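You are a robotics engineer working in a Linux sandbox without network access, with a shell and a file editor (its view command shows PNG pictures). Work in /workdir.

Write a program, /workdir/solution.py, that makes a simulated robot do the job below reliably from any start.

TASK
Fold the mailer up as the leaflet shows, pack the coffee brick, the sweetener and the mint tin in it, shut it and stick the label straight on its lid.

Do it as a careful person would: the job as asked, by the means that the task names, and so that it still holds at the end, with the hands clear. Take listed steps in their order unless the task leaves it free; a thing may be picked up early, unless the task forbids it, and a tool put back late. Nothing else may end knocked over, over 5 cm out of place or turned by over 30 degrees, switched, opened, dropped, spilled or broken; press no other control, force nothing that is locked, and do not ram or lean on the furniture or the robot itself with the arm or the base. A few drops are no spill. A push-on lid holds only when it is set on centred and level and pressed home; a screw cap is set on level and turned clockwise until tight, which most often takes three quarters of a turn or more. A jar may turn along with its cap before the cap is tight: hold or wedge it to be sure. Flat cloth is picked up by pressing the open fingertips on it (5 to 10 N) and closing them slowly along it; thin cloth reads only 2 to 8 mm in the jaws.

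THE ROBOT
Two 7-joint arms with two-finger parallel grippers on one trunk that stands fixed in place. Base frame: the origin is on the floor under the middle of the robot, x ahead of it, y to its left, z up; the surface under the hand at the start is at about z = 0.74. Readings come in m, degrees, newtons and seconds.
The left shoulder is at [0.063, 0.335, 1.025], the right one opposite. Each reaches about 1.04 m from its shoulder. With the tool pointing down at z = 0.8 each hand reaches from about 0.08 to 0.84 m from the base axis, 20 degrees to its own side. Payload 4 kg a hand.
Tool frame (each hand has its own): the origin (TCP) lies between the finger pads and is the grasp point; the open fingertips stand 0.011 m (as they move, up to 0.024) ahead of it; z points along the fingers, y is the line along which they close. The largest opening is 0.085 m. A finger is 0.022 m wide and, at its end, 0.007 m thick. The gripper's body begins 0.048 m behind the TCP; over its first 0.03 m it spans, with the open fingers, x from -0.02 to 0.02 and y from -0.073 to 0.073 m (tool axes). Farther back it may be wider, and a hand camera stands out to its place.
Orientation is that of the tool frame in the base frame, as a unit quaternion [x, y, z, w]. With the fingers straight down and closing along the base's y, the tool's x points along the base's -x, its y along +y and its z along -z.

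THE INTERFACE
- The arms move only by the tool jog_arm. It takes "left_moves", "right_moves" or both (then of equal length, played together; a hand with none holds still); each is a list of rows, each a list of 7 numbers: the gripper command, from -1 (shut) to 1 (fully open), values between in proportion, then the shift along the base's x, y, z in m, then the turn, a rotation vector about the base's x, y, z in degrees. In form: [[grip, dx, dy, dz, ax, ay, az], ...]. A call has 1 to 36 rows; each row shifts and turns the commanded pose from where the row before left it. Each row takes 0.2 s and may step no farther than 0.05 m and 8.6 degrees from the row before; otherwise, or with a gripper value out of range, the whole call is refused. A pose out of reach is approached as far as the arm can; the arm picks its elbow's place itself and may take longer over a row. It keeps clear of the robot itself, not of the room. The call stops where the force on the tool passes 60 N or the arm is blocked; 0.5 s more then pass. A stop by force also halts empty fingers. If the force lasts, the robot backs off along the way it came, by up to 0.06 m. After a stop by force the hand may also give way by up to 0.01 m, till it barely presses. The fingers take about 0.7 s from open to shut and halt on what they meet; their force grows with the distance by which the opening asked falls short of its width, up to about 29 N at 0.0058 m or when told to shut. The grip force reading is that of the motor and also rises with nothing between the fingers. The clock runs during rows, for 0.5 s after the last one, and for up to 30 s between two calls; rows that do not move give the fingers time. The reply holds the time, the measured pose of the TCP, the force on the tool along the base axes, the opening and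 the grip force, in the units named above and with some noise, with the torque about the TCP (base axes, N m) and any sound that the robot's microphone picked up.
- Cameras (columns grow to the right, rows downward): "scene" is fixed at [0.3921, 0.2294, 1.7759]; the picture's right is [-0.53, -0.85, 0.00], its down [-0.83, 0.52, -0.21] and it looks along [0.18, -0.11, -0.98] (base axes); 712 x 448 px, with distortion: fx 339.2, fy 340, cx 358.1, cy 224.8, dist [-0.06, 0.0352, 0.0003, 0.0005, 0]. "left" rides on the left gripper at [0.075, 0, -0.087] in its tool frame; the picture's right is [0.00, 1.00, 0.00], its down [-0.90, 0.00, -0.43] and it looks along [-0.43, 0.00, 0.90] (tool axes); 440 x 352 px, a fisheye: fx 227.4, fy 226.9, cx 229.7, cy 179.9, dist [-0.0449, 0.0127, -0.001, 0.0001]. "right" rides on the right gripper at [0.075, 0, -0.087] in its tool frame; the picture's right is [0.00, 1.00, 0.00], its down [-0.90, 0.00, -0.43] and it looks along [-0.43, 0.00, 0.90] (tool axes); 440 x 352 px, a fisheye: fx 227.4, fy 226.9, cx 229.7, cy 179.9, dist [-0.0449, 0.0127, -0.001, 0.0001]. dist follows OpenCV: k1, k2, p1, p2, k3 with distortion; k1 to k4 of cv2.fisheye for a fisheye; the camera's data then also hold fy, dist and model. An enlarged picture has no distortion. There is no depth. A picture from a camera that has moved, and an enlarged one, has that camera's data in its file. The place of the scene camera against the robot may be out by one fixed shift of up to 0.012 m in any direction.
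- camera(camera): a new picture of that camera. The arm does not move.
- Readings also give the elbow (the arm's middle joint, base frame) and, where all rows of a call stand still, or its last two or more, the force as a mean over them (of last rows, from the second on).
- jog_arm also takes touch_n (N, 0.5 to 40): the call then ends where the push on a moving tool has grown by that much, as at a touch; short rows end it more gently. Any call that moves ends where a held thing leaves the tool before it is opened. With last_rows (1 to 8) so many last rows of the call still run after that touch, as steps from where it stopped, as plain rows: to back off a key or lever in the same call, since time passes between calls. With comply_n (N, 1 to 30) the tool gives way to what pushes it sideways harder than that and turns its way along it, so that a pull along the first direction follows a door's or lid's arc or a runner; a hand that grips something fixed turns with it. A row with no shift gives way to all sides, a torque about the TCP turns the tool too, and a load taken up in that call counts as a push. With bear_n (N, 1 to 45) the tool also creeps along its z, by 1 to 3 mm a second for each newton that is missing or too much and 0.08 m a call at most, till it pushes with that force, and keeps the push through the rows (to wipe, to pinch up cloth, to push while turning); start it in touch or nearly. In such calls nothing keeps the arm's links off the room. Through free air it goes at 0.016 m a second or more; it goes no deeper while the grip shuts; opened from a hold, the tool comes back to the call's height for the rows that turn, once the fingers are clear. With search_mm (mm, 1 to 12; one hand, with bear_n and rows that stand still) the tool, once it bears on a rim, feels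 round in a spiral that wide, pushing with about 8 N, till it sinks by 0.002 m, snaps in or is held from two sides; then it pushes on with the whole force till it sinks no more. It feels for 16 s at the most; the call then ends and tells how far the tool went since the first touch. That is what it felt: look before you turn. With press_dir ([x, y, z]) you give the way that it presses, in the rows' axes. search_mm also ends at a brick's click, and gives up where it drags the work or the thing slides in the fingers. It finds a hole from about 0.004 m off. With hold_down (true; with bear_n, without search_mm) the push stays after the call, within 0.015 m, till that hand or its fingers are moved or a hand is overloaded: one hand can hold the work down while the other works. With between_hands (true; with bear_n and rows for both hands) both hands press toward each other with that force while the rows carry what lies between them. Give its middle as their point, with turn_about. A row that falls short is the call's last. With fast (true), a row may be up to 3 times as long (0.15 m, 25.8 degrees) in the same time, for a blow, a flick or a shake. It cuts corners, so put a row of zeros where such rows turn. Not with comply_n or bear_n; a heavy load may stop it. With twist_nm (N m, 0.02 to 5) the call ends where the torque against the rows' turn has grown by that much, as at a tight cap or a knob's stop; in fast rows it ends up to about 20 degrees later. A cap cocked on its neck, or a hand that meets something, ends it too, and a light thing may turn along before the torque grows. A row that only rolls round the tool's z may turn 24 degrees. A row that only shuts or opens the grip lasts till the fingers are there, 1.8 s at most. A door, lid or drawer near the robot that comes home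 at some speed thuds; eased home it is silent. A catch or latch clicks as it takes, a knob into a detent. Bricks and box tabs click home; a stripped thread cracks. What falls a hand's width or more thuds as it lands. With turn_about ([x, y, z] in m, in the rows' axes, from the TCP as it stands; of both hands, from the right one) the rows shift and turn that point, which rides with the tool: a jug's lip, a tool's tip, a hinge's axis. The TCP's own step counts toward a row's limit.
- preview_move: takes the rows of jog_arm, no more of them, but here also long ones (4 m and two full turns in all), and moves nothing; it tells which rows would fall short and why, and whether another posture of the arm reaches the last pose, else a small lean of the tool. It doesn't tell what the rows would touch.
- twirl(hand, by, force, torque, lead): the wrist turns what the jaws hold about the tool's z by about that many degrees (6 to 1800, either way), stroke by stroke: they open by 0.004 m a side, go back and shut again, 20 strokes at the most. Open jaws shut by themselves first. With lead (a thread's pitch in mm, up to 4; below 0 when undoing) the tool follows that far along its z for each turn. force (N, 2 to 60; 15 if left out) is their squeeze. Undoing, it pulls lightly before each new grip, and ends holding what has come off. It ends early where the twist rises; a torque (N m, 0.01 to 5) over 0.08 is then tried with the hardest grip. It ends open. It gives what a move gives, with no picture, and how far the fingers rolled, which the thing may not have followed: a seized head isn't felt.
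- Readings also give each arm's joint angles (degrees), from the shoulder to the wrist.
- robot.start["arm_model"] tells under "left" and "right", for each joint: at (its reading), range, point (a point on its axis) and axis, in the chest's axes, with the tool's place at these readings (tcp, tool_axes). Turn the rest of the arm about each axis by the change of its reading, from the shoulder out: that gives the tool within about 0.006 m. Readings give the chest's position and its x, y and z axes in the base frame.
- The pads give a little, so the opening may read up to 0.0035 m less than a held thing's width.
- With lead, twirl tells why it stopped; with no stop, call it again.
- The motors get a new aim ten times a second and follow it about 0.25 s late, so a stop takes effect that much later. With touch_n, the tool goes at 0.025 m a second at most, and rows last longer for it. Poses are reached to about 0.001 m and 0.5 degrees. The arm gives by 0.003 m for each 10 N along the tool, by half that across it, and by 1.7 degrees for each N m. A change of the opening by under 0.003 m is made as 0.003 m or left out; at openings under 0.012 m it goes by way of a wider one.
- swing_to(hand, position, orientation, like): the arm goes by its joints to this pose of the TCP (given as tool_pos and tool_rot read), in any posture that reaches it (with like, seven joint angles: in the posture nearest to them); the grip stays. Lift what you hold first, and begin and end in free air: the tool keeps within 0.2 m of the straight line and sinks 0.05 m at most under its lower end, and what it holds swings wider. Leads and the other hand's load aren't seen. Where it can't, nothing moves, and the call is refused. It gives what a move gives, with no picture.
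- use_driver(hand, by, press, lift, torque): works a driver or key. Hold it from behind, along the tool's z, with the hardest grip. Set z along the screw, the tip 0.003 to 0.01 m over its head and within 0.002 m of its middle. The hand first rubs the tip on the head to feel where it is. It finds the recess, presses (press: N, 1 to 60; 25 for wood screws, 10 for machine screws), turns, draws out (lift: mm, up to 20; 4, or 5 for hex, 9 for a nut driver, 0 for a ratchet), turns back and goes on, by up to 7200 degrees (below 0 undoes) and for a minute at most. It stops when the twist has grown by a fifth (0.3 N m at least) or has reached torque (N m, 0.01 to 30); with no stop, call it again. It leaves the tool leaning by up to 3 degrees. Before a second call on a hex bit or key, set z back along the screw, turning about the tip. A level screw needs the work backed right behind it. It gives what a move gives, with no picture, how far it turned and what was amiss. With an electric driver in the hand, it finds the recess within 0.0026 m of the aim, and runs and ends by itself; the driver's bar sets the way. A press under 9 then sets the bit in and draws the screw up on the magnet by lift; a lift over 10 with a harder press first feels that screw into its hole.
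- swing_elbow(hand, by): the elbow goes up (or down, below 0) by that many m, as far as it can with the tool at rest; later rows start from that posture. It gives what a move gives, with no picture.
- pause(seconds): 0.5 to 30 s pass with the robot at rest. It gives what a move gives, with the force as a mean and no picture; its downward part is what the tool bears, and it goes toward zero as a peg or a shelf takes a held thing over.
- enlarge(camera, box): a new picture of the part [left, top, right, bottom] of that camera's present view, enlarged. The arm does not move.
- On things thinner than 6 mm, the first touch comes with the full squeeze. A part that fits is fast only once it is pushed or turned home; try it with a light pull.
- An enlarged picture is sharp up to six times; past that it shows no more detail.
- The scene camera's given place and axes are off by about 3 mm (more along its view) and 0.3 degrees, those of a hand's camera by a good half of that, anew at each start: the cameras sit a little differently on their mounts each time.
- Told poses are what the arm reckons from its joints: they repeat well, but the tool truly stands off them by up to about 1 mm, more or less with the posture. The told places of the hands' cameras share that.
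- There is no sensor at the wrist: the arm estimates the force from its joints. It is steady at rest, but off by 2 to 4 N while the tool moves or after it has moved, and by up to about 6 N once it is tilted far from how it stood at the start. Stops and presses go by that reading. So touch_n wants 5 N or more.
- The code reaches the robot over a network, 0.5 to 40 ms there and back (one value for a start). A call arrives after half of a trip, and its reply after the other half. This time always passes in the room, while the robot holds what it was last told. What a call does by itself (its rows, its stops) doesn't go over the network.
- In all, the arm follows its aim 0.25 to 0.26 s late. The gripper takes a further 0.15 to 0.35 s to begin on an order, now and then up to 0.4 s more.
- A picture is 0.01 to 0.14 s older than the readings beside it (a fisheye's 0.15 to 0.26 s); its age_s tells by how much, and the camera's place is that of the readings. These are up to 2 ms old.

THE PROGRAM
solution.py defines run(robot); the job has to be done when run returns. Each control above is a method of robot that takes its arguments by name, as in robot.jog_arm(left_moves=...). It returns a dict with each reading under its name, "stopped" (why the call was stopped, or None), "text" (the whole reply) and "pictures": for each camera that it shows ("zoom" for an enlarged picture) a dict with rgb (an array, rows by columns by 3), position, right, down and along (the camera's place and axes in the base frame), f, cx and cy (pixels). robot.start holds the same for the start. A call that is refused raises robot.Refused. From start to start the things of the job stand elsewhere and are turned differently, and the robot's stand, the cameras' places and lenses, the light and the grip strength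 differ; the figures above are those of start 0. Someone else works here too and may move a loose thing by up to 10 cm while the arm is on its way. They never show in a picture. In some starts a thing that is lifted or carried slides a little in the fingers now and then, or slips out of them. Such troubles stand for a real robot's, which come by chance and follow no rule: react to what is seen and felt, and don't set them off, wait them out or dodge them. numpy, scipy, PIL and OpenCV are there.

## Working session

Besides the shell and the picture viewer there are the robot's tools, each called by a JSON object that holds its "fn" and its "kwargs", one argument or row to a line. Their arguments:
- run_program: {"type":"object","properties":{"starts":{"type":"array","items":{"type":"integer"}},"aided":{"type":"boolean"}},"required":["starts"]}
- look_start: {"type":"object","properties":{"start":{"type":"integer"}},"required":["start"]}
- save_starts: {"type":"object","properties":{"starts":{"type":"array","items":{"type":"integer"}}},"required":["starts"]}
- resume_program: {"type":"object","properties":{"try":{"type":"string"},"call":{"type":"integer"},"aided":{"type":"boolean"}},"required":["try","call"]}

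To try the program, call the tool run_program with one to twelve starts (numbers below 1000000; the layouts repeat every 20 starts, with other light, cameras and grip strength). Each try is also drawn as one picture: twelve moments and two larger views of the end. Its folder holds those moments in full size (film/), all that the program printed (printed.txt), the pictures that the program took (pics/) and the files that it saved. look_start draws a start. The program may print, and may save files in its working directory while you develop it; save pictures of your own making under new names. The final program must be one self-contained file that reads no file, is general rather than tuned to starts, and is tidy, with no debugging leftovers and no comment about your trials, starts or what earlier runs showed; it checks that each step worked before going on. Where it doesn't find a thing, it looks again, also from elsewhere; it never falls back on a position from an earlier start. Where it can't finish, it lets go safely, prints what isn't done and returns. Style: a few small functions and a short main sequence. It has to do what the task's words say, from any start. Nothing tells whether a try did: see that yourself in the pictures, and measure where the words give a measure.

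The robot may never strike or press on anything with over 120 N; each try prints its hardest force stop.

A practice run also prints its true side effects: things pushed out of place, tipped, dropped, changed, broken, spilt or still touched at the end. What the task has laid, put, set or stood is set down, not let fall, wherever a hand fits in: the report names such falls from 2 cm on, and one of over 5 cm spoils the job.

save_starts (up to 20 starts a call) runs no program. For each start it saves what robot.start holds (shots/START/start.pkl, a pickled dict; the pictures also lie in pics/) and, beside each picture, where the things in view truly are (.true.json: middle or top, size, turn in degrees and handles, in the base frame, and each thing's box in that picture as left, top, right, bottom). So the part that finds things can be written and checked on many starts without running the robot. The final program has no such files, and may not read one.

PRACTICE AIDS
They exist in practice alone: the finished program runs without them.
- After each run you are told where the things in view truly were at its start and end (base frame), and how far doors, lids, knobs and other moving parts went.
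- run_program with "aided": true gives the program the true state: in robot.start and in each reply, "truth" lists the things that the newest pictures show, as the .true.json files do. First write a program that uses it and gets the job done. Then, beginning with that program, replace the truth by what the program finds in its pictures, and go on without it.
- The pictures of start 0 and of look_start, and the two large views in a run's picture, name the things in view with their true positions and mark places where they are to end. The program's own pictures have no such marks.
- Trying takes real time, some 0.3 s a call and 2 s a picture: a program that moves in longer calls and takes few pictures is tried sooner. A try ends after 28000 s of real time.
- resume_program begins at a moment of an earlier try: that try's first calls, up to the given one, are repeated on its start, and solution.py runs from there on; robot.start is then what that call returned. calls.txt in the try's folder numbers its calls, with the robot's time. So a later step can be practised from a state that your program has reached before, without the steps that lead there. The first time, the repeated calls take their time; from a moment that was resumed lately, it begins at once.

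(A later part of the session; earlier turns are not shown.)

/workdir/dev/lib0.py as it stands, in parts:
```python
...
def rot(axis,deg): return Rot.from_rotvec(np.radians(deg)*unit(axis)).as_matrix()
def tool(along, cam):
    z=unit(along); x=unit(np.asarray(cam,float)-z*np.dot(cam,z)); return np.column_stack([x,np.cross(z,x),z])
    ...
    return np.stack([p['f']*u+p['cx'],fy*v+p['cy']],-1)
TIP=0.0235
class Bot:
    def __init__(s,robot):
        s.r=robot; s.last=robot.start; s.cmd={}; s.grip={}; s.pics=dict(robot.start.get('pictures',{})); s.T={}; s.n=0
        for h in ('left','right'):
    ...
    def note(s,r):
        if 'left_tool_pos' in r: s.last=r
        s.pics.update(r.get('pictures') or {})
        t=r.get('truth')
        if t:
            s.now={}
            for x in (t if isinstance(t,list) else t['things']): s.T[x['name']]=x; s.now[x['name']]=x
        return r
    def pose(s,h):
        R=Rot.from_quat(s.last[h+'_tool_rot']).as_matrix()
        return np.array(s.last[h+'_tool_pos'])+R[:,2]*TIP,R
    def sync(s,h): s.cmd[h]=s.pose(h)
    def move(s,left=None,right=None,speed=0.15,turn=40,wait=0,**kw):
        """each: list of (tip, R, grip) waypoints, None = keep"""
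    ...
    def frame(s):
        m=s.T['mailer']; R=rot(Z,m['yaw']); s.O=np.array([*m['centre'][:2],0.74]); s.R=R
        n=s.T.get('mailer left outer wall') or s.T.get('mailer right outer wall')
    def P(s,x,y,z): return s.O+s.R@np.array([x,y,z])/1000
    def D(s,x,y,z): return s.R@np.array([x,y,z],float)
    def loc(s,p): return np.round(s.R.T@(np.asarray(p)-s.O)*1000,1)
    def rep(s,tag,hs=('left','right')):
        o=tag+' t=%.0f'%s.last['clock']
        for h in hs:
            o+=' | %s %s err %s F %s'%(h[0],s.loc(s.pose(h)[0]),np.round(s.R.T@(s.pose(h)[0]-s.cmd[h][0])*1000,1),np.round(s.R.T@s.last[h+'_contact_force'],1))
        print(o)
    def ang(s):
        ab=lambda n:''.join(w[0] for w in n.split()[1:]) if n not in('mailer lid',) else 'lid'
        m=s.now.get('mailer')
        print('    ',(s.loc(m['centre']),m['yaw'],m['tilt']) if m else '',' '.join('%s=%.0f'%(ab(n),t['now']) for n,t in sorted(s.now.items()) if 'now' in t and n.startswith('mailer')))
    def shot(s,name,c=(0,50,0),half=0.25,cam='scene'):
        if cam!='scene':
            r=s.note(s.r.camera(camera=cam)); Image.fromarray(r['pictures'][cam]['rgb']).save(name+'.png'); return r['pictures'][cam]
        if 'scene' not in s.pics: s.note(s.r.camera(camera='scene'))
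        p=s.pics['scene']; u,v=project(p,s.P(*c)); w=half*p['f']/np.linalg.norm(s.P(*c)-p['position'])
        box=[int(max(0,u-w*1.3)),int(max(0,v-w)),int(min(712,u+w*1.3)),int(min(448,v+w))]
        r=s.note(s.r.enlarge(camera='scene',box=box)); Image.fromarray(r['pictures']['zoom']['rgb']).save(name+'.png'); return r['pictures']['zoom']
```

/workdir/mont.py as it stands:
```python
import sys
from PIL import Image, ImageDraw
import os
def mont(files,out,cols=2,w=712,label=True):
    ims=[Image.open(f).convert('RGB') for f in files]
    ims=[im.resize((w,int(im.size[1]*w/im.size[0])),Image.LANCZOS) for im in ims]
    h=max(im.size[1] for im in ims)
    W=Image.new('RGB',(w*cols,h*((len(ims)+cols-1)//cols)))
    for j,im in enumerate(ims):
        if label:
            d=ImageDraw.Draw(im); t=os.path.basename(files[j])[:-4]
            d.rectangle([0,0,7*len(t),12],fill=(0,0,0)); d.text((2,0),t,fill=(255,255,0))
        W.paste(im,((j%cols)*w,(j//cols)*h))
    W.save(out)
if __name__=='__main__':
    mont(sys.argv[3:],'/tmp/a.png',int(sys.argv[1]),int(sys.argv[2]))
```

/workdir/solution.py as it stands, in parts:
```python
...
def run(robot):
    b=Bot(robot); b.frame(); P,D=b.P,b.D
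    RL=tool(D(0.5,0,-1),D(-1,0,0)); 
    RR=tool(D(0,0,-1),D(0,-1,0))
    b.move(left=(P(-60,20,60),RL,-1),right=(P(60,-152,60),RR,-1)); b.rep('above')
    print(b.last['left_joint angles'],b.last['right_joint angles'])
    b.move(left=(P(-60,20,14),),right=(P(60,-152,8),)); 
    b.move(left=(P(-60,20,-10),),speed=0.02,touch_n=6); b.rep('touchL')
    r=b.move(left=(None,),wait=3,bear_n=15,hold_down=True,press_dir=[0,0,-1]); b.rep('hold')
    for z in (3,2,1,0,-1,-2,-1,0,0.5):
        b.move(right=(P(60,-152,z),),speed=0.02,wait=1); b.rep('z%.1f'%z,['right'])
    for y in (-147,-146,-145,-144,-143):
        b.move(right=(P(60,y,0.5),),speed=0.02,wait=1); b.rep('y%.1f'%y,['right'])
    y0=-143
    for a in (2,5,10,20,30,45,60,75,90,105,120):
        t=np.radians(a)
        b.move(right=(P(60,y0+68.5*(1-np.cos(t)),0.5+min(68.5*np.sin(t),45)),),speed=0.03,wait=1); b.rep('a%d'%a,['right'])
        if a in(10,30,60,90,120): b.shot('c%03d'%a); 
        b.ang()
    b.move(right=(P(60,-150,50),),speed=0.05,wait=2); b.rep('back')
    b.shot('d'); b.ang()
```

{"fn": "run_program", "kwargs": {
  "starts": [12],
  "aided": true
}}

```text
start 12: the program ran to its end; ended at 37 s after 36 calls; force stops 0; side effects: parcel is still touched; picture: runs/006_start12/film.png
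truly, at the start (base frame, m): mailer middle [0.539, 0.102, 0.741], turned -83.0 degrees; coffee brick middle [0.475, 0.422, 0.751], turned 156.0 degrees; mailer inside top [0.543, 0.102, 0.743], turned -83.0 degrees; sweetener middle [0.728, 0.353, 0.75], turned -139.0 degrees; mint tin middle [0.823, 0.344, 0.75], turned -29.0 degrees; label middle [0.71, -0.226, 0.815], turned -93.0 degrees; mailer left inner wall middle [0.513, 0.313, 0.741], turned to 0.0 degrees (shut 90.0, open 0.0); mailer left wall top middle [0.518, 0.276, 0.741], turned to 0.0 degrees (shut 90.0, open 0.0); mailer right front ear middle [0.455, -0.039, 0.741], turned to -0.0 degrees (shut 90.0, open 0.0); mailer left outer wall middle [0.522, 0.239, 0.741], turned to 0.0 degrees (shut 90.0, open 0.0); mailer front wall middle [0.439, 0.09, 0.741], turned to 0.0 degrees (shut 90.0, open 0.0); mailer left back ear middle [0.622, 0.243, 0.741], turned to 0.0 degrees (shut 90.0, open 0.0); mailer right outer wall middle [0.555, -0.035, 0.741], turned to 0.0 degrees (shut 90.0, open 0.0); mailer left front ear middle [0.424, 0.219, 0.741], turned to -0.0 degrees (shut 90.0, open 0.0); mailer right wall top middle [0.56, -0.073, 0.741], turned to 0.0 degrees (shut 90.0, open 0.0); mailer right inner wall middle [0.564, -0.11, 0.741], turned to 0.0 degrees (shut 90.0, open 0.0)
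truly, at the end (base frame, m): mailer middle [0.541, 0.101, 0.741], turned -83.0 degrees; coffee brick middle [0.475, 0.422, 0.751], turned 156.0 degrees; mailer inside top [0.545, 0.102, 0.743], turned -83.0 degrees; sweetener middle [0.728, 0.353, 0.75], turned -139.0 degrees; mint tin middle [0.823, 0.344, 0.75], turned -29.0 degrees; label middle [0.71, -0.226, 0.815], turned -93.0 degrees; mailer left outer wall middle [0.523, 0.238, 0.741], turned to 0.0 degrees (shut 90.0, open 0.0); mailer left back ear middle [0.623, 0.243, 0.742], turned to 0.0 degrees (shut 90.0, open 0.0); mailer front wall middle [0.441, 0.088, 0.742], turned to 0.7 degrees (shut 90.0, open 0.0); mailer left wall top middle [0.518, 0.276, 0.742], turned to -0.0 degrees (shut 90.0, open 0.0); mailer back wall middle [0.641, 0.114, 0.741], turned to 0.0 degrees (shut 90.0, open 0.0); mailer right front ear middle [0.459, -0.041, 0.742], turned to -0.0 degrees (shut 90.0, open 0.0); mailer left front ear middle [0.425, 0.217, 0.742], turned to 0.0 degrees (shut 90.0, open 0.0); mailer left inner wall middle [0.513, 0.313, 0.742], turned to -0.0 degrees (shut 90.0, open 0.0); mailer right outer wall middle [0.559, -0.036, 0.742], turned to 0.0 degrees (shut 90.0, open 0.0); mailer left lid wing middle [0.726, 0.244, 0.742], turned to 0.0 degrees (shut 90.0, open 0.0)
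truly, parts that move: mailer left inner wall turns from 90 (shut) to 0 (open) degrees: 0 at the start, 0 to 0 on the way, -0 at the end; mailer left wall top turns from 90 (shut) to 0 (open) degrees: 0 at the start, 0 to 0 on the way, -0 at the end; mailer right front ear turns from 90 (shut) to 0 (open) degrees: -0 at the start, -0 to -0 on the way, -0 at the end; mailer left outer wall turns from 90 (shut) to 0 (open) degrees: 0 at the start, 0 to 0 on the way, 0 at the end; mailer front wall turns from 90 (shut) to 0 (open) degrees: 0 at the start, 0 to 3.4 on the way, 0.7 at the end; mailer left back ear turns from 90 (shut) to 0 (open) degrees: 0 at the start, 0 to 0 on the way, 0 at the end; mailer right outer wall turns from 90 (shut) to 0 (open) degrees: 0 at the start, 0 to 0 on the way, 0 at the end; mailer left front ear turns from 90 (shut) to 0 (open) degrees: -0 at the start, -0 to -0 on the way, 0 at the end
  0.8  0. ]
y-146.0 t=17 | r [  59.9 -146.6    1.1] err [-0.1 -0.6  0.6] F [-1.5  1.2 -0.1]
y-145.0 t=18 | r [  60.  -146.2    1.1] err [ 0.  -1.2  0.6] F [-0.8 -1.5  0.6]
y-144.0 t=19 | r [  60.1 -145.8    1. ] err [ 0.1 -1.8  0.5] F [-0.8 -2.   0.7]
y-143.0 t=20 | r [  60.4 -145.3    1.2] err [ 0.4 -2.3  0.7] F [-0.3 -2.3  0.5]
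a2 t=20 | r [  60.2 -144.9    2.7] err [ 0.2 -1.9 -0.2] F [-0.5 -0.6 -0.1]
     (array([1.1, 0.9, 1. ]), -83.0, 0) bw=0 fw=1 lbe=0 lfe=0 liw=-0 llw=0 low=0 lwt=-0 rfe=0 row=0
a5 t=21 | r [  60.4 -144.2    5.7] err [ 0.4 -1.5 -0.8] F [ 0.1 -0.2 -1. ]
     (array([1.2, 1.9, 1. ]), -83.0, 0) bw=0 fw=3 lbe=0 lfe=0 liw=-0 llw=0 low=0 lwt=-0 rfe=0 row=0
a10 t=22 | r [  60.3 -142.1   13.2] err [ 0.3 -0.2  0.8] F [-0.8  2.4 -1.3]
     (array([1.2, 1.9, 1. ]), -83.0, 0) bw=0 fw=1 lbe=0 lfe=0 liw=-0 llw=0 low=0 lwt=-0 rfe=0 row=0
a20 t=24 | r [  60.3 -139.2   24.4] err [ 0.3 -0.4  0.5] F [-0.7  2.8 -0.8]
     (array([1.2, 1.9, 1. ]), -83.0, 0) bw=0 fw=1 lbe=0 lfe=0 liw=-0 llw=0 low=0 lwt=-0 rfe=-0 row=0
a30 t=25 | r [  59.5 -133.6   35.4] err [-0.5  0.2  0.7] F [-1.   1.7 -1.3]
     (array([1.2, 1.9, 1. ]), -83.0, 0) bw=0 fw=1 lbe=0 lfe=0 liw=-0 llw=0 low=0 lwt=-0 rfe=-0 row=0
a45 t=26 | r [  60.  -123.3   46.3] err [-0.  -0.3  0.8] F [ 0.3  0.9 -1.1]
     (array([1.2, 1.9, 1. ]), -83.0, 0) bw=0 fw=1 lbe=0 lfe=0 liw=-0 low=0 lwt=-0 rfe=-0 row=0 rwt=0
a60 t=28 | r [  59.7 -108.6   46.5] err [-0.3  0.1  1. ] F [-1.   1.2 -0.9]
     (array([1.2, 1.9, 1. ]), -83.0, 0) bw=0 fw=1 lbe=0 lfe=0 liw=-0 low=0 lwt=-0 rfe=-0 row=0 rwt=0
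a75 t=29 | r [ 59.6 -92.2  46. ] err [-0.4  0.   0.5] F [-1.5  1.1 -0.4]
     (array([1.2, 1.9, 1. ]), -83.0, 0) bw=0 fw=1 lbe=0 lfe=0 liw=-0 low=0 lwt=-0 rfe=-0 row=0 rwt=0
a90 t=31 | r [ 60.  -74.9  46. ] err [-0.  -0.4  0.5] F [-1.9 -0.4  0.3]
     (array([1.2, 1.9, 1. ]), -83.0, 0) bw=0 fw=1 lbe=0 lfe=0 liw=-0 low=0 lwt=-0 rfe=-0 row=0 rwt=0
a105 t=32 | r [ 60.1 -56.2  45.9] err [0.1 0.6 0.4] F [-0.9  0.5 -0.5]
     (array([1.2, 1.9, 1. ]), -83.0, 0) bw=0 fw=1 lbe=0 lfe=0 liw=-0 low=0 lwt=-0 rfe=-0 row=0 rwt=0
a120 t=34 | r [ 59.8 -39.9  46.2] err [-0.2  0.3  0.7] F [-0.6  0.9 -1. ]
     (array([1.2, 1.9, 1. ]), -83.0, 0) bw=0 fw=1 lbe=0 lfe=0 liw=-0 low=0 lwt=-0 rfe=-0 row=0 rwt=0
back t=37 | l [-59.5  21.9   7.6] err [0.4 1.1 0. ] F [-1.5 -1.  14.6] | r [  59.5 -149.5   50.7] err [-0.5  0.5  0.7] F [ 0.7  3.5 -0.4]
     (array([1.2, 1.9, 1. ]), -83.0, 0) bw=0 fw=1 lbe=0 lfe=0 liw=-0 llw=0 low=0 lwt=-0 rfe=-0 row=0
```

```bash
cd /workdir && python3 - <<'EOF'
s=open('dev/lib0.py').read()
s=s.replace("TIP=0.0235","TIP=0.0235\nLOG=open('log.txt','w')\ndef print(*a): LOG.write(' '.join(map(str,a))+'\\n'); LOG.flush()")
s=s.replace("print('    ',(s.loc(m['centre']),m['yaw'],m['tilt']) if m else ''","print('    ',' '.join(map(str,(s.loc(m['centre']),m['yaw'],m['tilt']))) if m else ''")
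open('dev/lib0.py','w').write(s)
EOF
cat > dev/e1.py <<'EOF'
def run(robot):
    b=Bot(robot); b.frame(); P,D=b.P,b.D
    RL=tool(D(0.5,-0.2,-1),D(-1,0,0)); 
    RR=tool(D(0,0,-1),D(0,-1,0))
    x=40
    b.move(left=(P(x-10,40,60),RL,-1),right=(P(x,-152,60),RR,-1)); b.rep('above')
    print(b.last['left_joint angles'],b.last['right_joint angles'])
    b.move(left=(P(x-10,40,14),),right=(P(x,-152,3),)); 
    b.move(left=(P(x-10,40,-10),),speed=0.02,touch_n=6); b.rep('touchL')
    r=b.move(left=(None,),wait=3,bear_n=28,hold_down=True,press_dir=[0,0,-1]); b.rep('hold')
    for z in (1,0,-1,-2,-1,0):
        b.move(right=(P(x,-152,z),),speed=0.02,wait=1); b.rep('z%.1f'%z,['right'])
    for y in (-147,-145,-143,-141):
        b.move(right=(P(x,y,0),),speed=0.02,wait=1); b.rep('y%.1f'%y,['right'])
    y0=-141
    for a in (2,5,10,20,30,45,60,75,90):
        t=np.radians(a)
        b.move(right=(P(x,y0+68.5*(1-np.cos(t)),min(68.5*np.sin(t),45)),),speed=0.03,wait=1); b.rep('a%d'%a,['right'])
        if a in(10,30,60,90,120): b.shot('c%03d'%a); 
        b.ang()
    b.move(right=(P(x,-150,50),),speed=0.05,wait=2); b.rep('back')
    b.shot('d'); b.ang()
EOF
cat dev/lib0.py dev/e1.py > solution.py
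```

```text
(no output)
```

{"fn": "run_program", "kwargs": {
  "starts": [12],
  "aided": true
}}

```text
start 12: the program ran to its end; ended at 32 s after 29 calls; force stops 0; side effects: parcel is still touched; picture: runs/007_start12/film.png
truly, at the start (base frame, m): mailer middle [0.539, 0.102, 0.741], turned -83.0 degrees; coffee brick middle [0.475, 0.422, 0.751], turned 156.0 degrees; mailer inside top [0.543, 0.102, 0.743], turned -83.0 degrees; sweetener middle [0.728, 0.353, 0.75], turned -139.0 degrees; mint tin middle [0.823, 0.344, 0.75], turned -29.0 degrees; label middle [0.71, -0.226, 0.815], turned -93.0 degrees; mailer left inner wall middle [0.513, 0.313, 0.741], turned to 0.0 degrees (shut 90.0, open 0.0); mailer left wall top middle [0.518, 0.276, 0.741], turned to 0.0 degrees (shut 90.0, open 0.0); mailer right front ear middle [0.455, -0.039, 0.741], turned to -0.0 degrees (shut 90.0, open 0.0); mailer left outer wall middle [0.522, 0.239, 0.741], turned to 0.0 degrees (shut 90.0, open 0.0); mailer front wall middle [0.439, 0.09, 0.741], turned to 0.0 degrees (shut 90.0, open 0.0); mailer left back ear middle [0.622, 0.243, 0.741], turned to 0.0 degrees (shut 90.0, open 0.0); mailer right outer wall middle [0.555, -0.035, 0.741], turned to 0.0 degrees (shut 90.0, open 0.0); mailer left front ear middle [0.424, 0.219, 0.741], turned to -0.0 degrees (shut 90.0, open 0.0); mailer right wall top middle [0.56, -0.073, 0.741], turned to 0.0 degrees (shut 90.0, open 0.0); mailer right inner wall middle [0.564, -0.11, 0.741], turned to 0.0 degrees (shut 90.0, open 0.0)
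truly, at the end (base frame, m): mailer middle [0.542, 0.101, 0.741], turned -83.0 degrees; coffee brick middle [0.475, 0.422, 0.751], turned 156.0 degrees; mailer inside top [0.546, 0.102, 0.743], turned -83.0 degrees; sweetener middle [0.728, 0.353, 0.75], turned -139.0 degrees; mint tin middle [0.823, 0.344, 0.75], turned -29.0 degrees; label middle [0.71, -0.226, 0.815], turned -93.0 degrees; mailer back wall middle [0.643, 0.113, 0.741], turned to 0.0 degrees (shut 90.0, open 0.0); mailer front wall middle [0.442, 0.089, 0.742], turned to -0.0 degrees (shut 90.0, open 0.0); mailer right back ear middle [0.657, -0.016, 0.742], turned to 0.1 degrees (shut 90.0, open 0.0); mailer right front ear middle [0.459, -0.04, 0.742], turned to 0.0 degrees (shut 90.0, open 0.0); mailer right outer wall middle [0.559, -0.036, 0.742], turned to 0.0 degrees (shut 90.0, open 0.0); mailer lid middle [0.742, 0.125, 0.742], turned to -0.0 degrees (shut 90.0, open 0.0); mailer left back ear middle [0.626, 0.242, 0.742], turned to 0.0 degrees (shut 90.0, open 0.0); mailer right wall top middle [0.563, -0.074, 0.742], turned to -0.0 degrees (shut 90.0, open 0.0); mailer left outer wall middle [0.526, 0.238, 0.742], turned to 0.2 degrees (shut 90.0, open 0.0); mailer right lid wing middle [0.757, 0.008, 0.742], turned to 0.0 degrees (shut 90.0, open 0.0)
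truly, parts that move: mailer left inner wall turns from 90 (shut) to 0 (open) degrees: 0 at the start, 0 to 0 on the way, 0 at the end; mailer left wall top turns from 90 (shut) to 0 (open) degrees: 0 at the start, 0 to 0 on the way, 0 at the end; mailer right front ear turns from 90 (shut) to 0 (open) degrees: -0 at the start, -0 to -0 on the way, 0 at the end; mailer left outer wall turns from 90 (shut) to 0 (open) degrees: 0 at the start, 0 to 0.2 on the way, 0.2 at the end; mailer front wall turns from 90 (shut) to 0 (open) degrees: 0 at the start, 0 to 7.8 on the way, -0 at the end; mailer left back ear turns from 90 (shut) to 0 (open) degrees: 0 at the start, 0 to 0 on the way, 0 at the end; mailer right outer wall turns from 90 (shut) to 0 (open) degrees: 0 at the start, 0 to 0.1 on the way, 0 at the end; mailer left front ear turns from 90 (shut) to 0 (open) degrees: -0 at the start, -0 to -0 on the way, 0 at the end
```

```bash
cd /workdir && cat > last.sh <<'EOF'
#!/bin/bash
# usage: last.sh [cols width pics...]
d=$(ls -d /workdir/runs/* | tail -1); cd $d; echo $d; cat log.txt | cut -c1-220
if [ $# -gt 0 ]; then c=$1; w=$2; shift; shift; if [ $# -eq 0 ]; then set -- $(ls *.png | grep -v film); fi; python3 /workdir/mont.py $c $w $@; fi
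EOF
chmod +x last.sh; ./last.sh 3 500
```

```text
/workdir/runs/007_start12
above t=4 | l [30.1 40.5 60.1] err [0.1 0.5 0.1] F [ 0.8  0.8 -1.4] | r [  39.3 -152.1   59.4] err [-0.7 -0.1 -0.6] F [ 0.6  1.2 -0.2]
[15.7, 51.0, 10.6, 78.2, -42.0, 62.2, -84.3] [44.2, 40.6, -6.5, 92.3, 5.8, 47.7, 133.8]
   STOP stopped in row 4 (left hand): the force on the tool changed by as much as was asked; the c
touchL t=6 | l [30.3 40.3  8.4] err [0. 0. 0.] F [-0.8 -0.7 -1.1] | r [  39.4 -152.     3.4] err [-0.6  0.   0.4] F [ 1.   0.4 -1.8]
hold t=7 | l [30.4 40.5  7.6] err [0. 0. 0.] F [-6.9 -8.6 28. ] | r [  39.7 -152.5    3.5] err [-0.3 -0.5  0.5] F [ 1.   0.4 -1.7]
z1.0 t=8 | r [  39.5 -153.2    1.5] err [-0.5 -1.2  0.5] F [-0.4  1.1 -1.2]
z0.0 t=9 | r [  39.7 -152.8    0.4] err [-0.3 -0.8  0.4] F [-0.4  1.9 -0.4]
z-1.0 t=10 | r [  39.6 -152.5    0.4] err [-0.4 -0.5  1.4] F [0.7 1.3 1.2]
z-2.0 t=11 | r [  39.6 -152.5    0.4] err [-0.4 -0.5  2.4] F [0.9 1.8 2.8]
z-1.0 t=12 | r [  39.6 -152.5    0.4] err [-0.4 -0.5  1.4] F [0.4 2.9 1. ]
z0.0 t=13 | r [  39.9 -152.     0.6] err [-0.1 -0.   0.6] F [-0.5  2.  -0.3]
y-147.0 t=14 | r [  39.4 -146.     0.5] err [-0.6  1.   0.5] F [-0.5 -0.2 -0.4]
y-145.0 t=15 | r [  40.  -145.9    0.6] err [-0.  -0.9  0.6] F [-0.3 -2.6 -0.9]
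y-143.0 t=16 | r [  40.  -144.9    0.7] err [-0.  -1.9  0.7] F [ 0.7 -4.  -0.3]
y-141.0 t=17 | r [  40.1 -144.8    0.7] err [ 0.1 -3.8  0.7] F [ 0.4 -6.1  1.9]
a2 t=18 | r [  40.3 -143.7    1.4] err [ 0.3 -2.7 -1. ] F [ 0.6 -3.2 -1.9]
     [1.4 2.9 1. ] -83.0 0 bw=0 fw=1 lbe=0 lfe=0 low=0 lid=-0 rbe=0 rfe=0 row=0 rwt=-0
a5 t=19 | r [  40.5 -143.2    3.9] err [ 0.5 -2.5 -2.1] F [ 0.3 -3.8 -2.8]
     [1.4 2.9 1. ] -83.0 0 bw=0 fw=3 lbe=0 lfe=0 low=0 lid=-0 rbe=0 rfe=0 row=0 rwt=-0
a10 t=20 | r [  40.5 -143.    10.1] err [ 0.5 -3.1 -1.8] F [-0.2 -3.9 -3.7]
     [1.4 2.9 1. ] -83.0 0 bw=0 fw=8 lbe=0 lfe=0 low=0 lid=-0 rbe=0 rfe=0 row=0 rwt=-0
a20 t=21 | r [  40.1 -136.    24.4] err [0.1 0.8 1. ] F [-0.1  1.2 -1. ]
     [1.4 2.9 1. ] -83.0 0 bw=0 fw=-0 lbe=0 lfe=0 low=0 lid=-0 rbe=0 rfe=0 row=0 rwt=-0
a30 t=23 | r [  40.2 -131.6   34.1] err [ 0.2  0.2 -0.1] F [ 0.2  2.3 -0.1]
     [1.4 2.9 1. ] -83.0 0 bw=0 fw=-0 lbe=0 lfe=0 low=0 lid=-0 rbe=0 rfe=0 row=0 rwt=-0
a45 t=25 | r [  39.8 -120.6   45.1] err [-0.2  0.3  0.1] F [ 0.8  1.  -0.9]
     [1.4 2.9 1. ] -83.0 0 bw=0 fw=-0 lbe=0 lfe=0 low=0 lid=-0 rbe=0 rfe=0 row=0 rwt=-0
a60 t=26 | r [  39.6 -107.1   44.2] err [-0.4 -0.3 -0.8] F [ 0.9  0.1 -0.7]
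     [1.4 2.9 1. ] -83.0 0 bw=0 fw=-0 lbe=0 lfe=0 low=0 lid=-0 rbe=0 rfe=0 row=0 rwt=-0
a75 t=28 | r [ 39.5 -90.4  44.7] err [-0.5 -0.2 -0.3] F [-1.6  0.9  0. ]
     [1.4 2.9 1. ] -83.0 0 bw=0 fw=-0 lbe=0 lfe=0 low=0 lid=-0 rbe=0 rfe=0 row=0 rwt=-0
a90 t=29 | r [ 39.4 -72.6  44.5] err [-0.6 -0.1 -0.5] F [-1.5  1.2 -0.1]
     [1.4 2.9 1. ] -83.0 0 bw=0 fw=-0 lbe=0 lfe=0 low=0 lid=-0 rbe=0 rfe=0 row=0 rwt=-0
back t=32 | l [31.3 43.6  7.6] err [ 0.9  3.1 -0. ] F [-4.5 -3.3 28.1] | r [  40.  -149.8   50.1] err [0.  0.2 0.1] F [-2.2  1.7  0.7]
     [1.4 2.9 1. ] -83.0 0 bw=0 fw=-0 lbe=0 low=0 lid=-0 rbe=0 rfe=0 rlw=0 row=0 rwt=-0
```

```bash
cd /workdir && cat > dev/e1.py <<'EOF'
def run(robot):
    b=Bot(robot); b.frame(); P,D=b.P,b.D
    RL=tool(D(0.6,-0.3,-1),D(-1,0,0)); 
    def lift(p,al):
        # p: inner tip edge of the lower finger, open jaws
        a=np.radians(al); R=tool(D(0,np.sin(a),-np.cos(a)),D(-1,0,0)); up=D(0,np.cos(a),np.sin(a))
        return (p+up*0.0425+R[:,2]*(TIP-0.011),R,1)
    x=50
    b.move(left=(P(x-30,50,60),RL,-1),right=lift(P(x,-145,60),8)); b.rep('above')
    print(b.last['left_joint angles'],b.last['right_joint angles'])
    b.move(left=(P(x-30,50,14),),right=lift(P(x,-145,5),8)); 
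    b.move(left=(P(x-30,50,-10),),speed=0.02,touch_n=6); b.rep('touchL')
    b.move(left=(b.cmd['left'][0]+D(-0.002,-0.004,-0.010),),wait=1); b.rep('hold')
    for z in (2,1,0,-1,-2,0):
        b.move(right=lift(P(x,-145,z),8),speed=0.02,wait=1); b.rep('z%.1f'%z,['right'])
    for y in (-136,-134,-132,-130):
        b.move(right=lift(P(x,y,0.5),8),speed=0.02,wait=1); b.rep('y%.1f'%y,['right'])
    y0=-130
    for a in (2,5,10,20,30,45,60,75,90):
        t=np.radians(a)
        b.move(right=lift(P(x,y0+68.5*(1-np.cos(t)),0.5+min(68.5*np.sin(t),45)),8+min(a,20)*0.5),speed=0.03,wait=1); b.rep('a%d'%a)
        if a in(10,30,60,90,120): b.shot('c%03d'%a); 
        b.ang()
    b.move(right=lift(P(x,-140,50),18),speed=0.05,wait=2); b.rep('back')
    b.shot('d'); b.ang()
EOF
cat dev/lib0.py dev/e1.py > solution.py
```

```text
(no output)
```

{"fn": "run_program", "kwargs": {
  "starts": [12],
  "aided": true
}}

```text
start 12: the program ran to its end; ended at 31 s after 29 calls; force stops 0; side effects: parcel is still touched; picture: runs/008_start12/film.png
truly, at the start (base frame, m): mailer middle [0.539, 0.102, 0.741], turned -83.0 degrees; coffee brick middle [0.475, 0.422, 0.751], turned 156.0 degrees; mailer inside top [0.543, 0.102, 0.743], turned -83.0 degrees; sweetener middle [0.728, 0.353, 0.75], turned -139.0 degrees; mint tin middle [0.823, 0.344, 0.75], turned -29.0 degrees; label middle [0.71, -0.226, 0.815], turned -93.0 degrees; mailer left inner wall middle [0.513, 0.313, 0.741], turned to 0.0 degrees (shut 90.0, open 0.0); mailer left wall top middle [0.518, 0.276, 0.741], turned to 0.0 degrees (shut 90.0, open 0.0); mailer right front ear middle [0.455, -0.039, 0.741], turned to -0.0 degrees (shut 90.0, open 0.0); mailer left outer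 wall middle [0.522, 0.239, 0.741], turned to 0.0 degrees (shut 90.0, open 0.0); mailer front wall middle [0.439, 0.09, 0.741], turned to 0.0 degrees (shut 90.0, open 0.0); mailer left back ear middle [0.622, 0.243, 0.741], turned to 0.0 degrees (shut 90.0, open 0.0); mailer right outer wall middle [0.555, -0.035, 0.741], turned to 0.0 degrees (shut 90.0, open 0.0); mailer left front ear middle [0.424, 0.219, 0.741], turned to -0.0 degrees (shut 90.0, open 0.0); mailer right wall top middle [0.56, -0.073, 0.741], turned to 0.0 degrees (shut 90.0, open 0.0); mailer right inner wall middle [0.564, -0.11, 0.741], turned to 0.0 degrees (shut 90.0, open 0.0)
truly, at the end (base frame, m): mailer middle [0.539, 0.102, 0.741], turned -83.0 degrees; coffee brick middle [0.475, 0.422, 0.751], turned 156.0 degrees; mailer inside top [0.543, 0.102, 0.743], turned -83.0 degrees; sweetener middle [0.728, 0.353, 0.75], turned -139.0 degrees; mint tin middle [0.823, 0.344, 0.75], turned -29.0 degrees; label middle [0.71, -0.226, 0.815], turned -93.0 degrees; mailer back wall middle [0.639, 0.114, 0.741], turned to 0.0 degrees (shut 90.0, open 0.0); mailer front wall middle [0.439, 0.09, 0.742], turned to -0.0 degrees (shut 90.0, open 0.0); mailer right front ear middle [0.455, -0.039, 0.742], turned to 0.0 degrees (shut 90.0, open 0.0); mailer right back ear middle [0.653, -0.015, 0.741], turned to 0.0 degrees (shut 90.0, open 0.0); mailer right outer wall middle [0.555, -0.035, 0.741], turned to 0.0 degrees (shut 90.0, open 0.0); mailer left back ear middle [0.622, 0.243, 0.741], turned to 0.0 degrees (shut 90.0, open 0.0); mailer lid middle [0.738, 0.126, 0.741], turned to -0.0 degrees (shut 90.0, open 0.0); mailer left outer wall middle [0.522, 0.239, 0.742], turned to 0.0 degrees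 (shut 90.0, open 0.0); mailer right wall top middle [0.56, -0.073, 0.742], turned to -0.0 degrees (shut 90.0, open 0.0); mailer right lid wing middle [0.753, 0.009, 0.742], turned to 0.0 degrees (shut 90.0, open 0.0)
truly, parts that move: mailer left inner wall turns from 90 (shut) to 0 (open) degrees: 0 at the start, 0 to 0 on the way, 0 at the end; mailer left wall top turns from 90 (shut) to 0 (open) degrees: 0 at the start, 0 to 0 on the way, 0 at the end; mailer right front ear turns from 90 (shut) to 0 (open) degrees: -0 at the start, -0 to -0 on the way, 0 at the end; mailer left outer wall turns from 90 (shut) to 0 (open) degrees: 0 at the start, 0 to 0 on the way, 0 at the end; mailer front wall turns from 90 (shut) to 0 (open) degrees: 0 at the start, 0 to 0 on the way, -0 at the end; mailer left back ear turns from 90 (shut) to 0 (open) degrees: 0 at the start, 0 to 0 on the way, 0 at the end; mailer right outer wall turns from 90 (shut) to 0 (open) degrees: 0 at the start, 0 to 0 on the way, 0 at the end; mailer left front ear turns from 90 (shut) to 0 (open) degrees: -0 at the start, -0 to -0 on the way, 0 at the end
```

```bash
cd /workdir && ./last.sh 3 500
```

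```text
/workdir/runs/008_start12
above t=3 | l [19.7 49.6 59.8] err [-0.3 -0.4 -0.2] F [ 0.4 -0.  -0.8] | r [  50.4 -101.3   53. ] err [ 0.4 -0.1 -0.5] F [-0.2  1.4  0.3]
[11.3, 55.3, 10.1, 72.0, -44.2, 70.4, -84.5] [57.1, 41.2, 16.1, 94.3, -8.5, 39.8, 57.8]
   STOP stopped in row 4 (left hand): the force on the tool changed by as much as was asked; the c
touchL t=6 | l [19.6 50.7  9.4] err [0. 0. 0.] F [-2.  -0.6 -1. ] | r [  49.7 -101.8   -1.4] err [-0.3 -0.6  0.1] F [-1.5  0.9  0.2]
hold t=6 | l [19.8 50.5  8.4] err [2.2 3.8 9. ] F [-0.6  2.9 12.2] | r [  49.8 -101.9   -1.4] err [-0.2 -0.7  0.1] F [-1.5  1.   0.2]
z2.0 t=7 | r [  49.7 -101.6   -4.4] err [-0.3 -0.4  0.1] F [-1.3  2.1  0.8]
z1.0 t=8 | r [  49.9 -101.9   -5.3] err [-0.1 -0.7  0.2] F [-1.8  1.9  0.3]
z0.0 t=9 | r [  49.8 -101.9   -6.1] err [-0.2 -0.7  0.4] F [-1.8  2.1  1.1]
z-1.0 t=10 | r [  49.8 -101.9   -6.2] err [-0.2 -0.8  1.3] F [-1.4  2.4  2.5]
z-2.0 t=11 | r [  49.8 -102.4   -6.6] err [-0.2 -1.2  1.9] F [-0.9  1.7  4.2]
z0.0 t=12 | r [  49.7 -101.9   -6.1] err [-0.3 -0.7  0.4] F [-1.7  2.3  0.9]
y-136.0 t=13 | r [ 49.9 -93.   -5.6] err [-0.1 -0.9  0.4] F [0.3 1.  0.2]
y-134.0 t=14 | r [ 49.5 -90.7  -5. ] err [-0.5 -0.5  1. ] F [0.  0.4 1.4]
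y-132.0 t=15 | r [ 49.5 -89.7  -4.1] err [-0.5 -1.5  1.9] F [ 0.2 -1.6  4.1]
y-130.0 t=16 | r [ 49.1 -88.   -4.2] err [-0.9 -1.8  1.8] F [ 0.1 -2.4  4.8]
a2 t=17 | l [19.8 50.5  8.4] err [2.1 3.8 9.1] F [-0.5  2.9 12.5] | r [ 50.2 -86.1  -2.2] err [ 0.2 -0.1  0.6] F [0.1 0.6 0.3]
     [0. 0. 1.] -83.0 0 bw=0 fw=-0 lbe=0 lfe=0 low=0 lid=-0 rbe=0 rfe=0 row=0 rwt=-0
a5 t=18 | l [19.8 50.5  8.4] err [2.1 3.8 9.1] F [-0.4  3.  12.4] | r [ 49.4 -87.1   2.1] err [-0.6 -1.5  0.2] F [-1.6 -0.   1.2]
     [0. 0. 1.] -83.0 0 bw=0 fw=-0 lbe=0 lfe=0 low=0 lid=-0 rbe=0 rfe=0 row=0 rwt=-0
a10 t=19 | l [19.7 50.4  8.4] err [2.1 3.7 9.1] F [-0.6  2.7 12.6] | r [ 49.9 -85.1  10. ] err [-0.1 -0.4  0.2] F [-1.1  0.9 -0.4]
     [0. 0. 1.] -83.0 0 bw=0 fw=-0 lbe=0 lfe=0 low=0 lid=-0 rbe=0 rfe=0 row=0 rwt=-0
a20 t=21 | l [19.7 50.4  8.4] err [2.1 3.7 9.1] F [-0.5  2.9 12.6] | r [ 50.  -82.2  25.5] err [ 0.  -0.6  0.3] F [-2.3  1.6  2. ]
     [0. 0. 1.] -83.0 0 bw=0 fw=-0 lbe=0 low=0 lid=-0 rbe=0 rfe=0 rlw=0 row=0 rwt=-0
a30 t=22 | l [19.7 50.4  8.4] err [2.1 3.7 9.1] F [-0.7  2.7 12.4] | r [ 50.  -76.7  36.4] err [-0.  -0.2  0.4] F [-3.2  0.4  0.8]
     [0. 0. 1.] -83.0 0 bw=0 fw=-0 lbe=0 low=0 lid=-0 rbe=0 rfe=0 rlw=0 row=0 rwt=-0
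a45 t=23 | l [19.7 50.4  8.4] err [2.1 3.7 9.1] F [-0.6  2.8 12.4] | r [ 50.5 -66.1  46.8] err [ 0.5 -0.5  0. ] F [-1.8 -0.5 -0.2]
     [0. 0. 1.] -83.0 0 bw=0 fw=-0 lbe=0 low=0 lid=-0 rbe=0 rfe=0 rlw=0 row=0 rwt=-0
a60 t=25 | l [19.7 50.4  8.4] err [2.1 3.7 9.1] F [-0.7  2.7 12.5] | r [ 50.3 -51.8  46.9] err [ 0.3 -0.3  0.2] F [-2.2 -1.6  0.1]
     [0. 0. 1.] -83.0 0 bw=0 fw=-0 lbe=0 low=0 lid=-0 rbe=0 rfe=0 rlw=0 row=0 rwt=-0
a75 t=26 | l [19.7 50.4  8.4] err [2.1 3.7 9.1] F [-0.7  2.5 12.5] | r [ 50.1 -35.3  46.5] err [ 0.1 -0.3 -0.2] F [-0.6 -0.   0.6]
     [0. 0. 1.] -83.0 0 bw=0 fw=-0 lbe=0 low=0 lid=-0 rbe=0 rfe=0 riw=-0 row=0 rwt=-0
a90 t=28 | l [19.7 50.4  8.4] err [2.1 3.7 9.1] F [-0.6  2.7 12.4] | r [ 50.5 -17.8  46.5] err [ 0.5 -0.6 -0.2] F [-2.   1.2  0.3]
     [0. 0. 1.] -83.0 0 bw=0 fw=-0 lbe=0 low=0 lid=-0 rbe=0 rfe=0 riw=-0 row=0 rwt=-0
back t=30 | l [19.7 50.4  8.4] err [2.1 3.7 9.1] F [-0.5  2.7 12.6] | r [ 50.  -95.7  52. ] err [-0.   0.   0.7] F [-4.6 -1.3  1.5]
     [0. 0. 1.] -83.0 0 bw=0 fw=-0 lbe=0 low=0 lid=-0 rbe=0 rfe=0 rlw=0 row=0 rwt=-0
```

```bash
cd /workdir && cat > dev/e3.py <<'EOF'
def run(robot):
    b=Bot(robot); b.frame(); P,D=b.P,b.D
    c=np.array([0.46,-0.27,0.74])
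    b.move(right=(c+Z*0.06,tool(-Z,X),-1))
    for g in (-1,):
      for ax,angs in ((1,(0,-8,-16,-30,-45,8,16,30)),(0,(8,16,25,35,-8,-16,-25,-35,0))):
        for a in angs:
            R0=tool(-Z,X); R=rot(R0[:,ax],a)@R0
            w=(0.011 if ax==1 else 0.0065)*abs(np.sin(np.radians(a)))
            b.move(right=[(c+Z*0.02,R,g),(c+Z*(w+0.003),)])
            b.move(right=(c+Z*(w-0.004),),speed=0.01,wait=1)
            p,Rm=b.pose('right'); n=Rm.T@(-Z)
            print(ax,a,'n',n,'h %.2f'%((p[2]-0.74)*1000),'F',b.last['right_contact_force'])
EOF
cat dev/lib0.py dev/e3.py > solution.py
```

```text
(no output)
```

{"fn": "run_program", "kwargs": {
  "starts": [12],
  "aided": true
}}

```text
start 12: the program ran to its end; ended at 49 s after 35 calls; force stops 0; side effects: none; picture: runs/009_start12/film.png
truly, at the start (base frame, m): mailer middle [0.539, 0.102, 0.741], turned -83.0 degrees; coffee brick middle [0.475, 0.422, 0.751], turned 156.0 degrees; mailer inside top [0.543, 0.102, 0.743], turned -83.0 degrees; sweetener middle [0.728, 0.353, 0.75], turned -139.0 degrees; mint tin middle [0.823, 0.344, 0.75], turned -29.0 degrees; label middle [0.71, -0.226, 0.815], turned -93.0 degrees; mailer left inner wall middle [0.513, 0.313, 0.741], turned to 0.0 degrees (shut 90.0, open 0.0); mailer left wall top middle [0.518, 0.276, 0.741], turned to 0.0 degrees (shut 90.0, open 0.0); mailer right front ear middle [0.455, -0.039, 0.741], turned to -0.0 degrees (shut 90.0, open 0.0); mailer left outer wall middle [0.522, 0.239, 0.741], turned to 0.0 degrees (shut 90.0, open 0.0); mailer front wall middle [0.439, 0.09, 0.741], turned to 0.0 degrees (shut 90.0, open 0.0); mailer left back ear middle [0.622, 0.243, 0.741], turned to 0.0 degrees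 (shut 90.0, open 0.0); mailer right outer wall middle [0.555, -0.035, 0.741], turned to 0.0 degrees (shut 90.0, open 0.0); mailer left front ear middle [0.424, 0.219, 0.741], turned to -0.0 degrees (shut 90.0, open 0.0); mailer right wall top middle [0.56, -0.073, 0.741], turned to 0.0 degrees (shut 90.0, open 0.0); mailer right inner wall middle [0.564, -0.11, 0.741], turned to 0.0 degrees (shut 90.0, open 0.0)
truly, at the end (base frame, m): mailer middle [0.539, 0.102, 0.741], turned -83.0 degrees; coffee brick middle [0.475, 0.422, 0.751], turned 156.0 degrees; mailer inside top [0.543, 0.102, 0.743], turned -83.0 degrees; sweetener middle [0.728, 0.353, 0.75], turned -139.0 degrees; mint tin middle [0.823, 0.344, 0.75], turned -29.0 degrees; label middle [0.71, -0.226, 0.815], turned -93.0 degrees; mailer right front ear middle [0.455, -0.039, 0.741], turned to -0.0 degrees (shut 90.0, open 0.0); mailer right inner wall middle [0.564, -0.11, 0.741], turned to 0.0 degrees (shut 90.0, open 0.0); mailer right wall top middle [0.56, -0.073, 0.741], turned to 0.0 degrees (shut 90.0, open 0.0); mailer right outer wall middle [0.555, -0.035, 0.741], turned to 0.0 degrees (shut 90.0, open 0.0); mailer front wall middle [0.439, 0.09, 0.741], turned to 0.0 degrees (shut 90.0, open 0.0); mailer left inner wall middle [0.513, 0.313, 0.741], turned to 0.0 degrees (shut 90.0, open 0.0); mailer left wall top middle [0.518, 0.276, 0.741], turned to 0.0 degrees (shut 90.0, open 0.0); mailer right back ear middle [0.653, -0.015, 0.741], turned to 0.0 degrees (shut 90.0, open 0.0); purple coffee capsule middle [0.495, -0.42, 0.762], turned -90.0 degrees; mailer left outer wall middle [0.522, 0.239, 0.741], turned to 0.0 degrees (shut 90.0, open 0.0)
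truly, parts that move: mailer left inner wall turns from 90 (shut) to 0 (open) degrees: 0 at the start, 0 to 0 on the way, 0 at the end; mailer left wall top turns from 90 (shut) to 0 (open) degrees: 0 at the start, 0 to 0 on the way, 0 at the end; mailer right front ear turns from 90 (shut) to 0 (open) degrees: -0 at the start, -0 to -0 on the way, -0 at the end; mailer left outer wall turns from 90 (shut) to 0 (open) degrees: 0 at the start, 0 to 0 on the way, 0 at the end; mailer front wall turns from 90 (shut) to 0 (open) degrees: 0 at the start, 0 to 0 on the way, 0 at the end; mailer left back ear turns from 90 (shut) to 0 (open) degrees: 0 at the start, 0 to 0 on the way, 0 at the end; mailer right outer wall turns from 90 (shut) to 0 (open) degrees: 0 at the start, 0 to 0 on the way, 0 at the end; mailer left front ear turns from 90 (shut) to 0 (open) degrees: -0 at the start, -0 to -0 on the way, -0 at the end
```

```bash
cd /workdir && ./last.sh
```

```text
/workdir/runs/009_start12
   TEXT right hand out of reach, approached as far as the arm can: row 13 (row 13: joint 6, 7 at its end (1 is at the shoulder); short by 0.012 m and 7.0 degrees)
1 0 n [-0.0028 -0.0001  1.    ] h 81.30 F [2.1, 1.1, -0.3]
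   TEXT right hand out of reach, approached as far as the arm can: row 1 (row 1: joint 6, 7 at its end (1 is at the shoulder); short by 0.02 m and 7.0 degrees)
1 -8 n [ 0.0008 -0.0198  0.9998] h 78.60 F [2.1, 2.1, -0.3]
   TEXT right hand out of reach, approached as far as the arm can: row 1 (row 1: joint 6, 7 at its end (1 is at the shoulder); short by 0.021 m and 8.0 degrees)
1 -16 n [ 0.0041 -0.031   0.9995] h 72.71 F [1.8, 0.7, -0.7]
   TEXT right hand out of reach, approached as far as the arm can: row 1 (row 1: joint 6, 7 at its end (1 is at the shoulder); short by 0.009 m and 7.0 degrees)
1 -30 n [ 0.0041 -0.031   0.9995] h 66.81 F [1.8, -0.5, -1.2]
   TEXT right hand out of reach, approached as far as the arm can: row 1 (row 1: joint 6, 7 at its end (1 is at the shoulder); short by 0.008 m and 7.0 degrees)
1 -45 n [ 0.0002 -0.0382  0.9993] h 60.02 F [0.7, 1.4, -0.7]
   TEXT right hand out of reach, approached as far as the arm can: row 6 (row 6: joint 4 at its end (1 is at the shoulder); short by 0.002 m and 3.0 degrees)
1 8 n [-0.0505  0.6346  0.7711] h 78.68 F [-0.3, 2.7, 1.6]
   TEXT right hand out of reach, approached as far as the arm can: row 1 (row 1: joint 4 at its end (1 is at the shoulder); short by 0.022 m and 8.0 degrees)
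1 16 n [-0.0548  0.631   0.7739] h 70.91 F [0.0, 3.2, 3.5]
   TEXT right hand out of reach, approached as far as the arm can: row 1 (row 1: joint 4 at its end (1 is at the shoulder); short by 0.009 m and 7.0 degrees)
1 30 n [-0.0596  0.639   0.7669] h 65.28 F [-0.4, 2.8, 2.2]
0 8 n [0.1125 0.1781 0.9776] h 58.73 F [0.2, 0.3, 0.7]
0 16 n [0.2519 0.1856 0.9498] h 59.38 F [2.0, 1.0, -0.4]
0 25 n [0.3816 0.188  0.905 ] h 58.73 F [1.4, 1.0, -0.2]
   TEXT right hand out of reach, approached as far as the arm can: row 1 (row 1: joint 7 at its end (1 is at the shoulder); short by 0.01 m and 5.0 degrees)
0 35 n [0.3812 0.1851 0.9058] h 51.71 F [2.3, 0.3, -0.1]
0 -8 n [-0.3493  0.1431  0.926 ] h 51.44 F [2.7, 2.2, 2.1]
0 -16 n [-0.4733  0.1258  0.8719] h 53.31 F [-0.7, 2.4, 1.8]
0 -25 n [-0.6082  0.0979  0.7877] h 54.29 F [0.3, 1.4, 1.6]
0 -35 n [-0.7369  0.0702  0.6723] h 56.60 F [0.6, 2.7, 2.7]
0 0 n [-0.2132  0.1575  0.9642] h 49.64 F [1.4, 2.1, 2.0]
```

```bash
cd /workdir && cat >> dev/lib0.py <<'EOF'
    def swing(s,h,tip,R,grip=None,j3=0):
        t=np.asarray(tip)-R[:,2]*TIP; w=t-R[:,2]*0.31; sg=1 if h=='right' else -1
        j1=np.degrees(np.arctan2(sg*w[1]+0.335,w[0]-0.06))
        r=s.note(s.r.swing_to(hand=h,position=list(map(float,t)),orientation=list(map(float,Rot.from_matrix(R).as_quat())),like=[float(j1),40,j3,85,0,55,0]))
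        s.cmd[h]=(np.asarray(tip,float),R)
        if r['stopped']: print('   SWINGSTOP',r['stopped']); s.sync(h)
        if grip is not None and grip!=s.grip[h]: s.move(**{h:(None,None,grip)})
        print('   swing',h,s.last[h+'_joint angles'])
EOF
sed -i 's/b.move(right=(c+Z\*0.06,tool(-Z,X),-1))/b.swing("right",c+Z*0.12,tool(-Z,X),-1)/' dev/e3.py
cat dev/lib0.py dev/e3.py > solution.py
```

```text
(no output)
```

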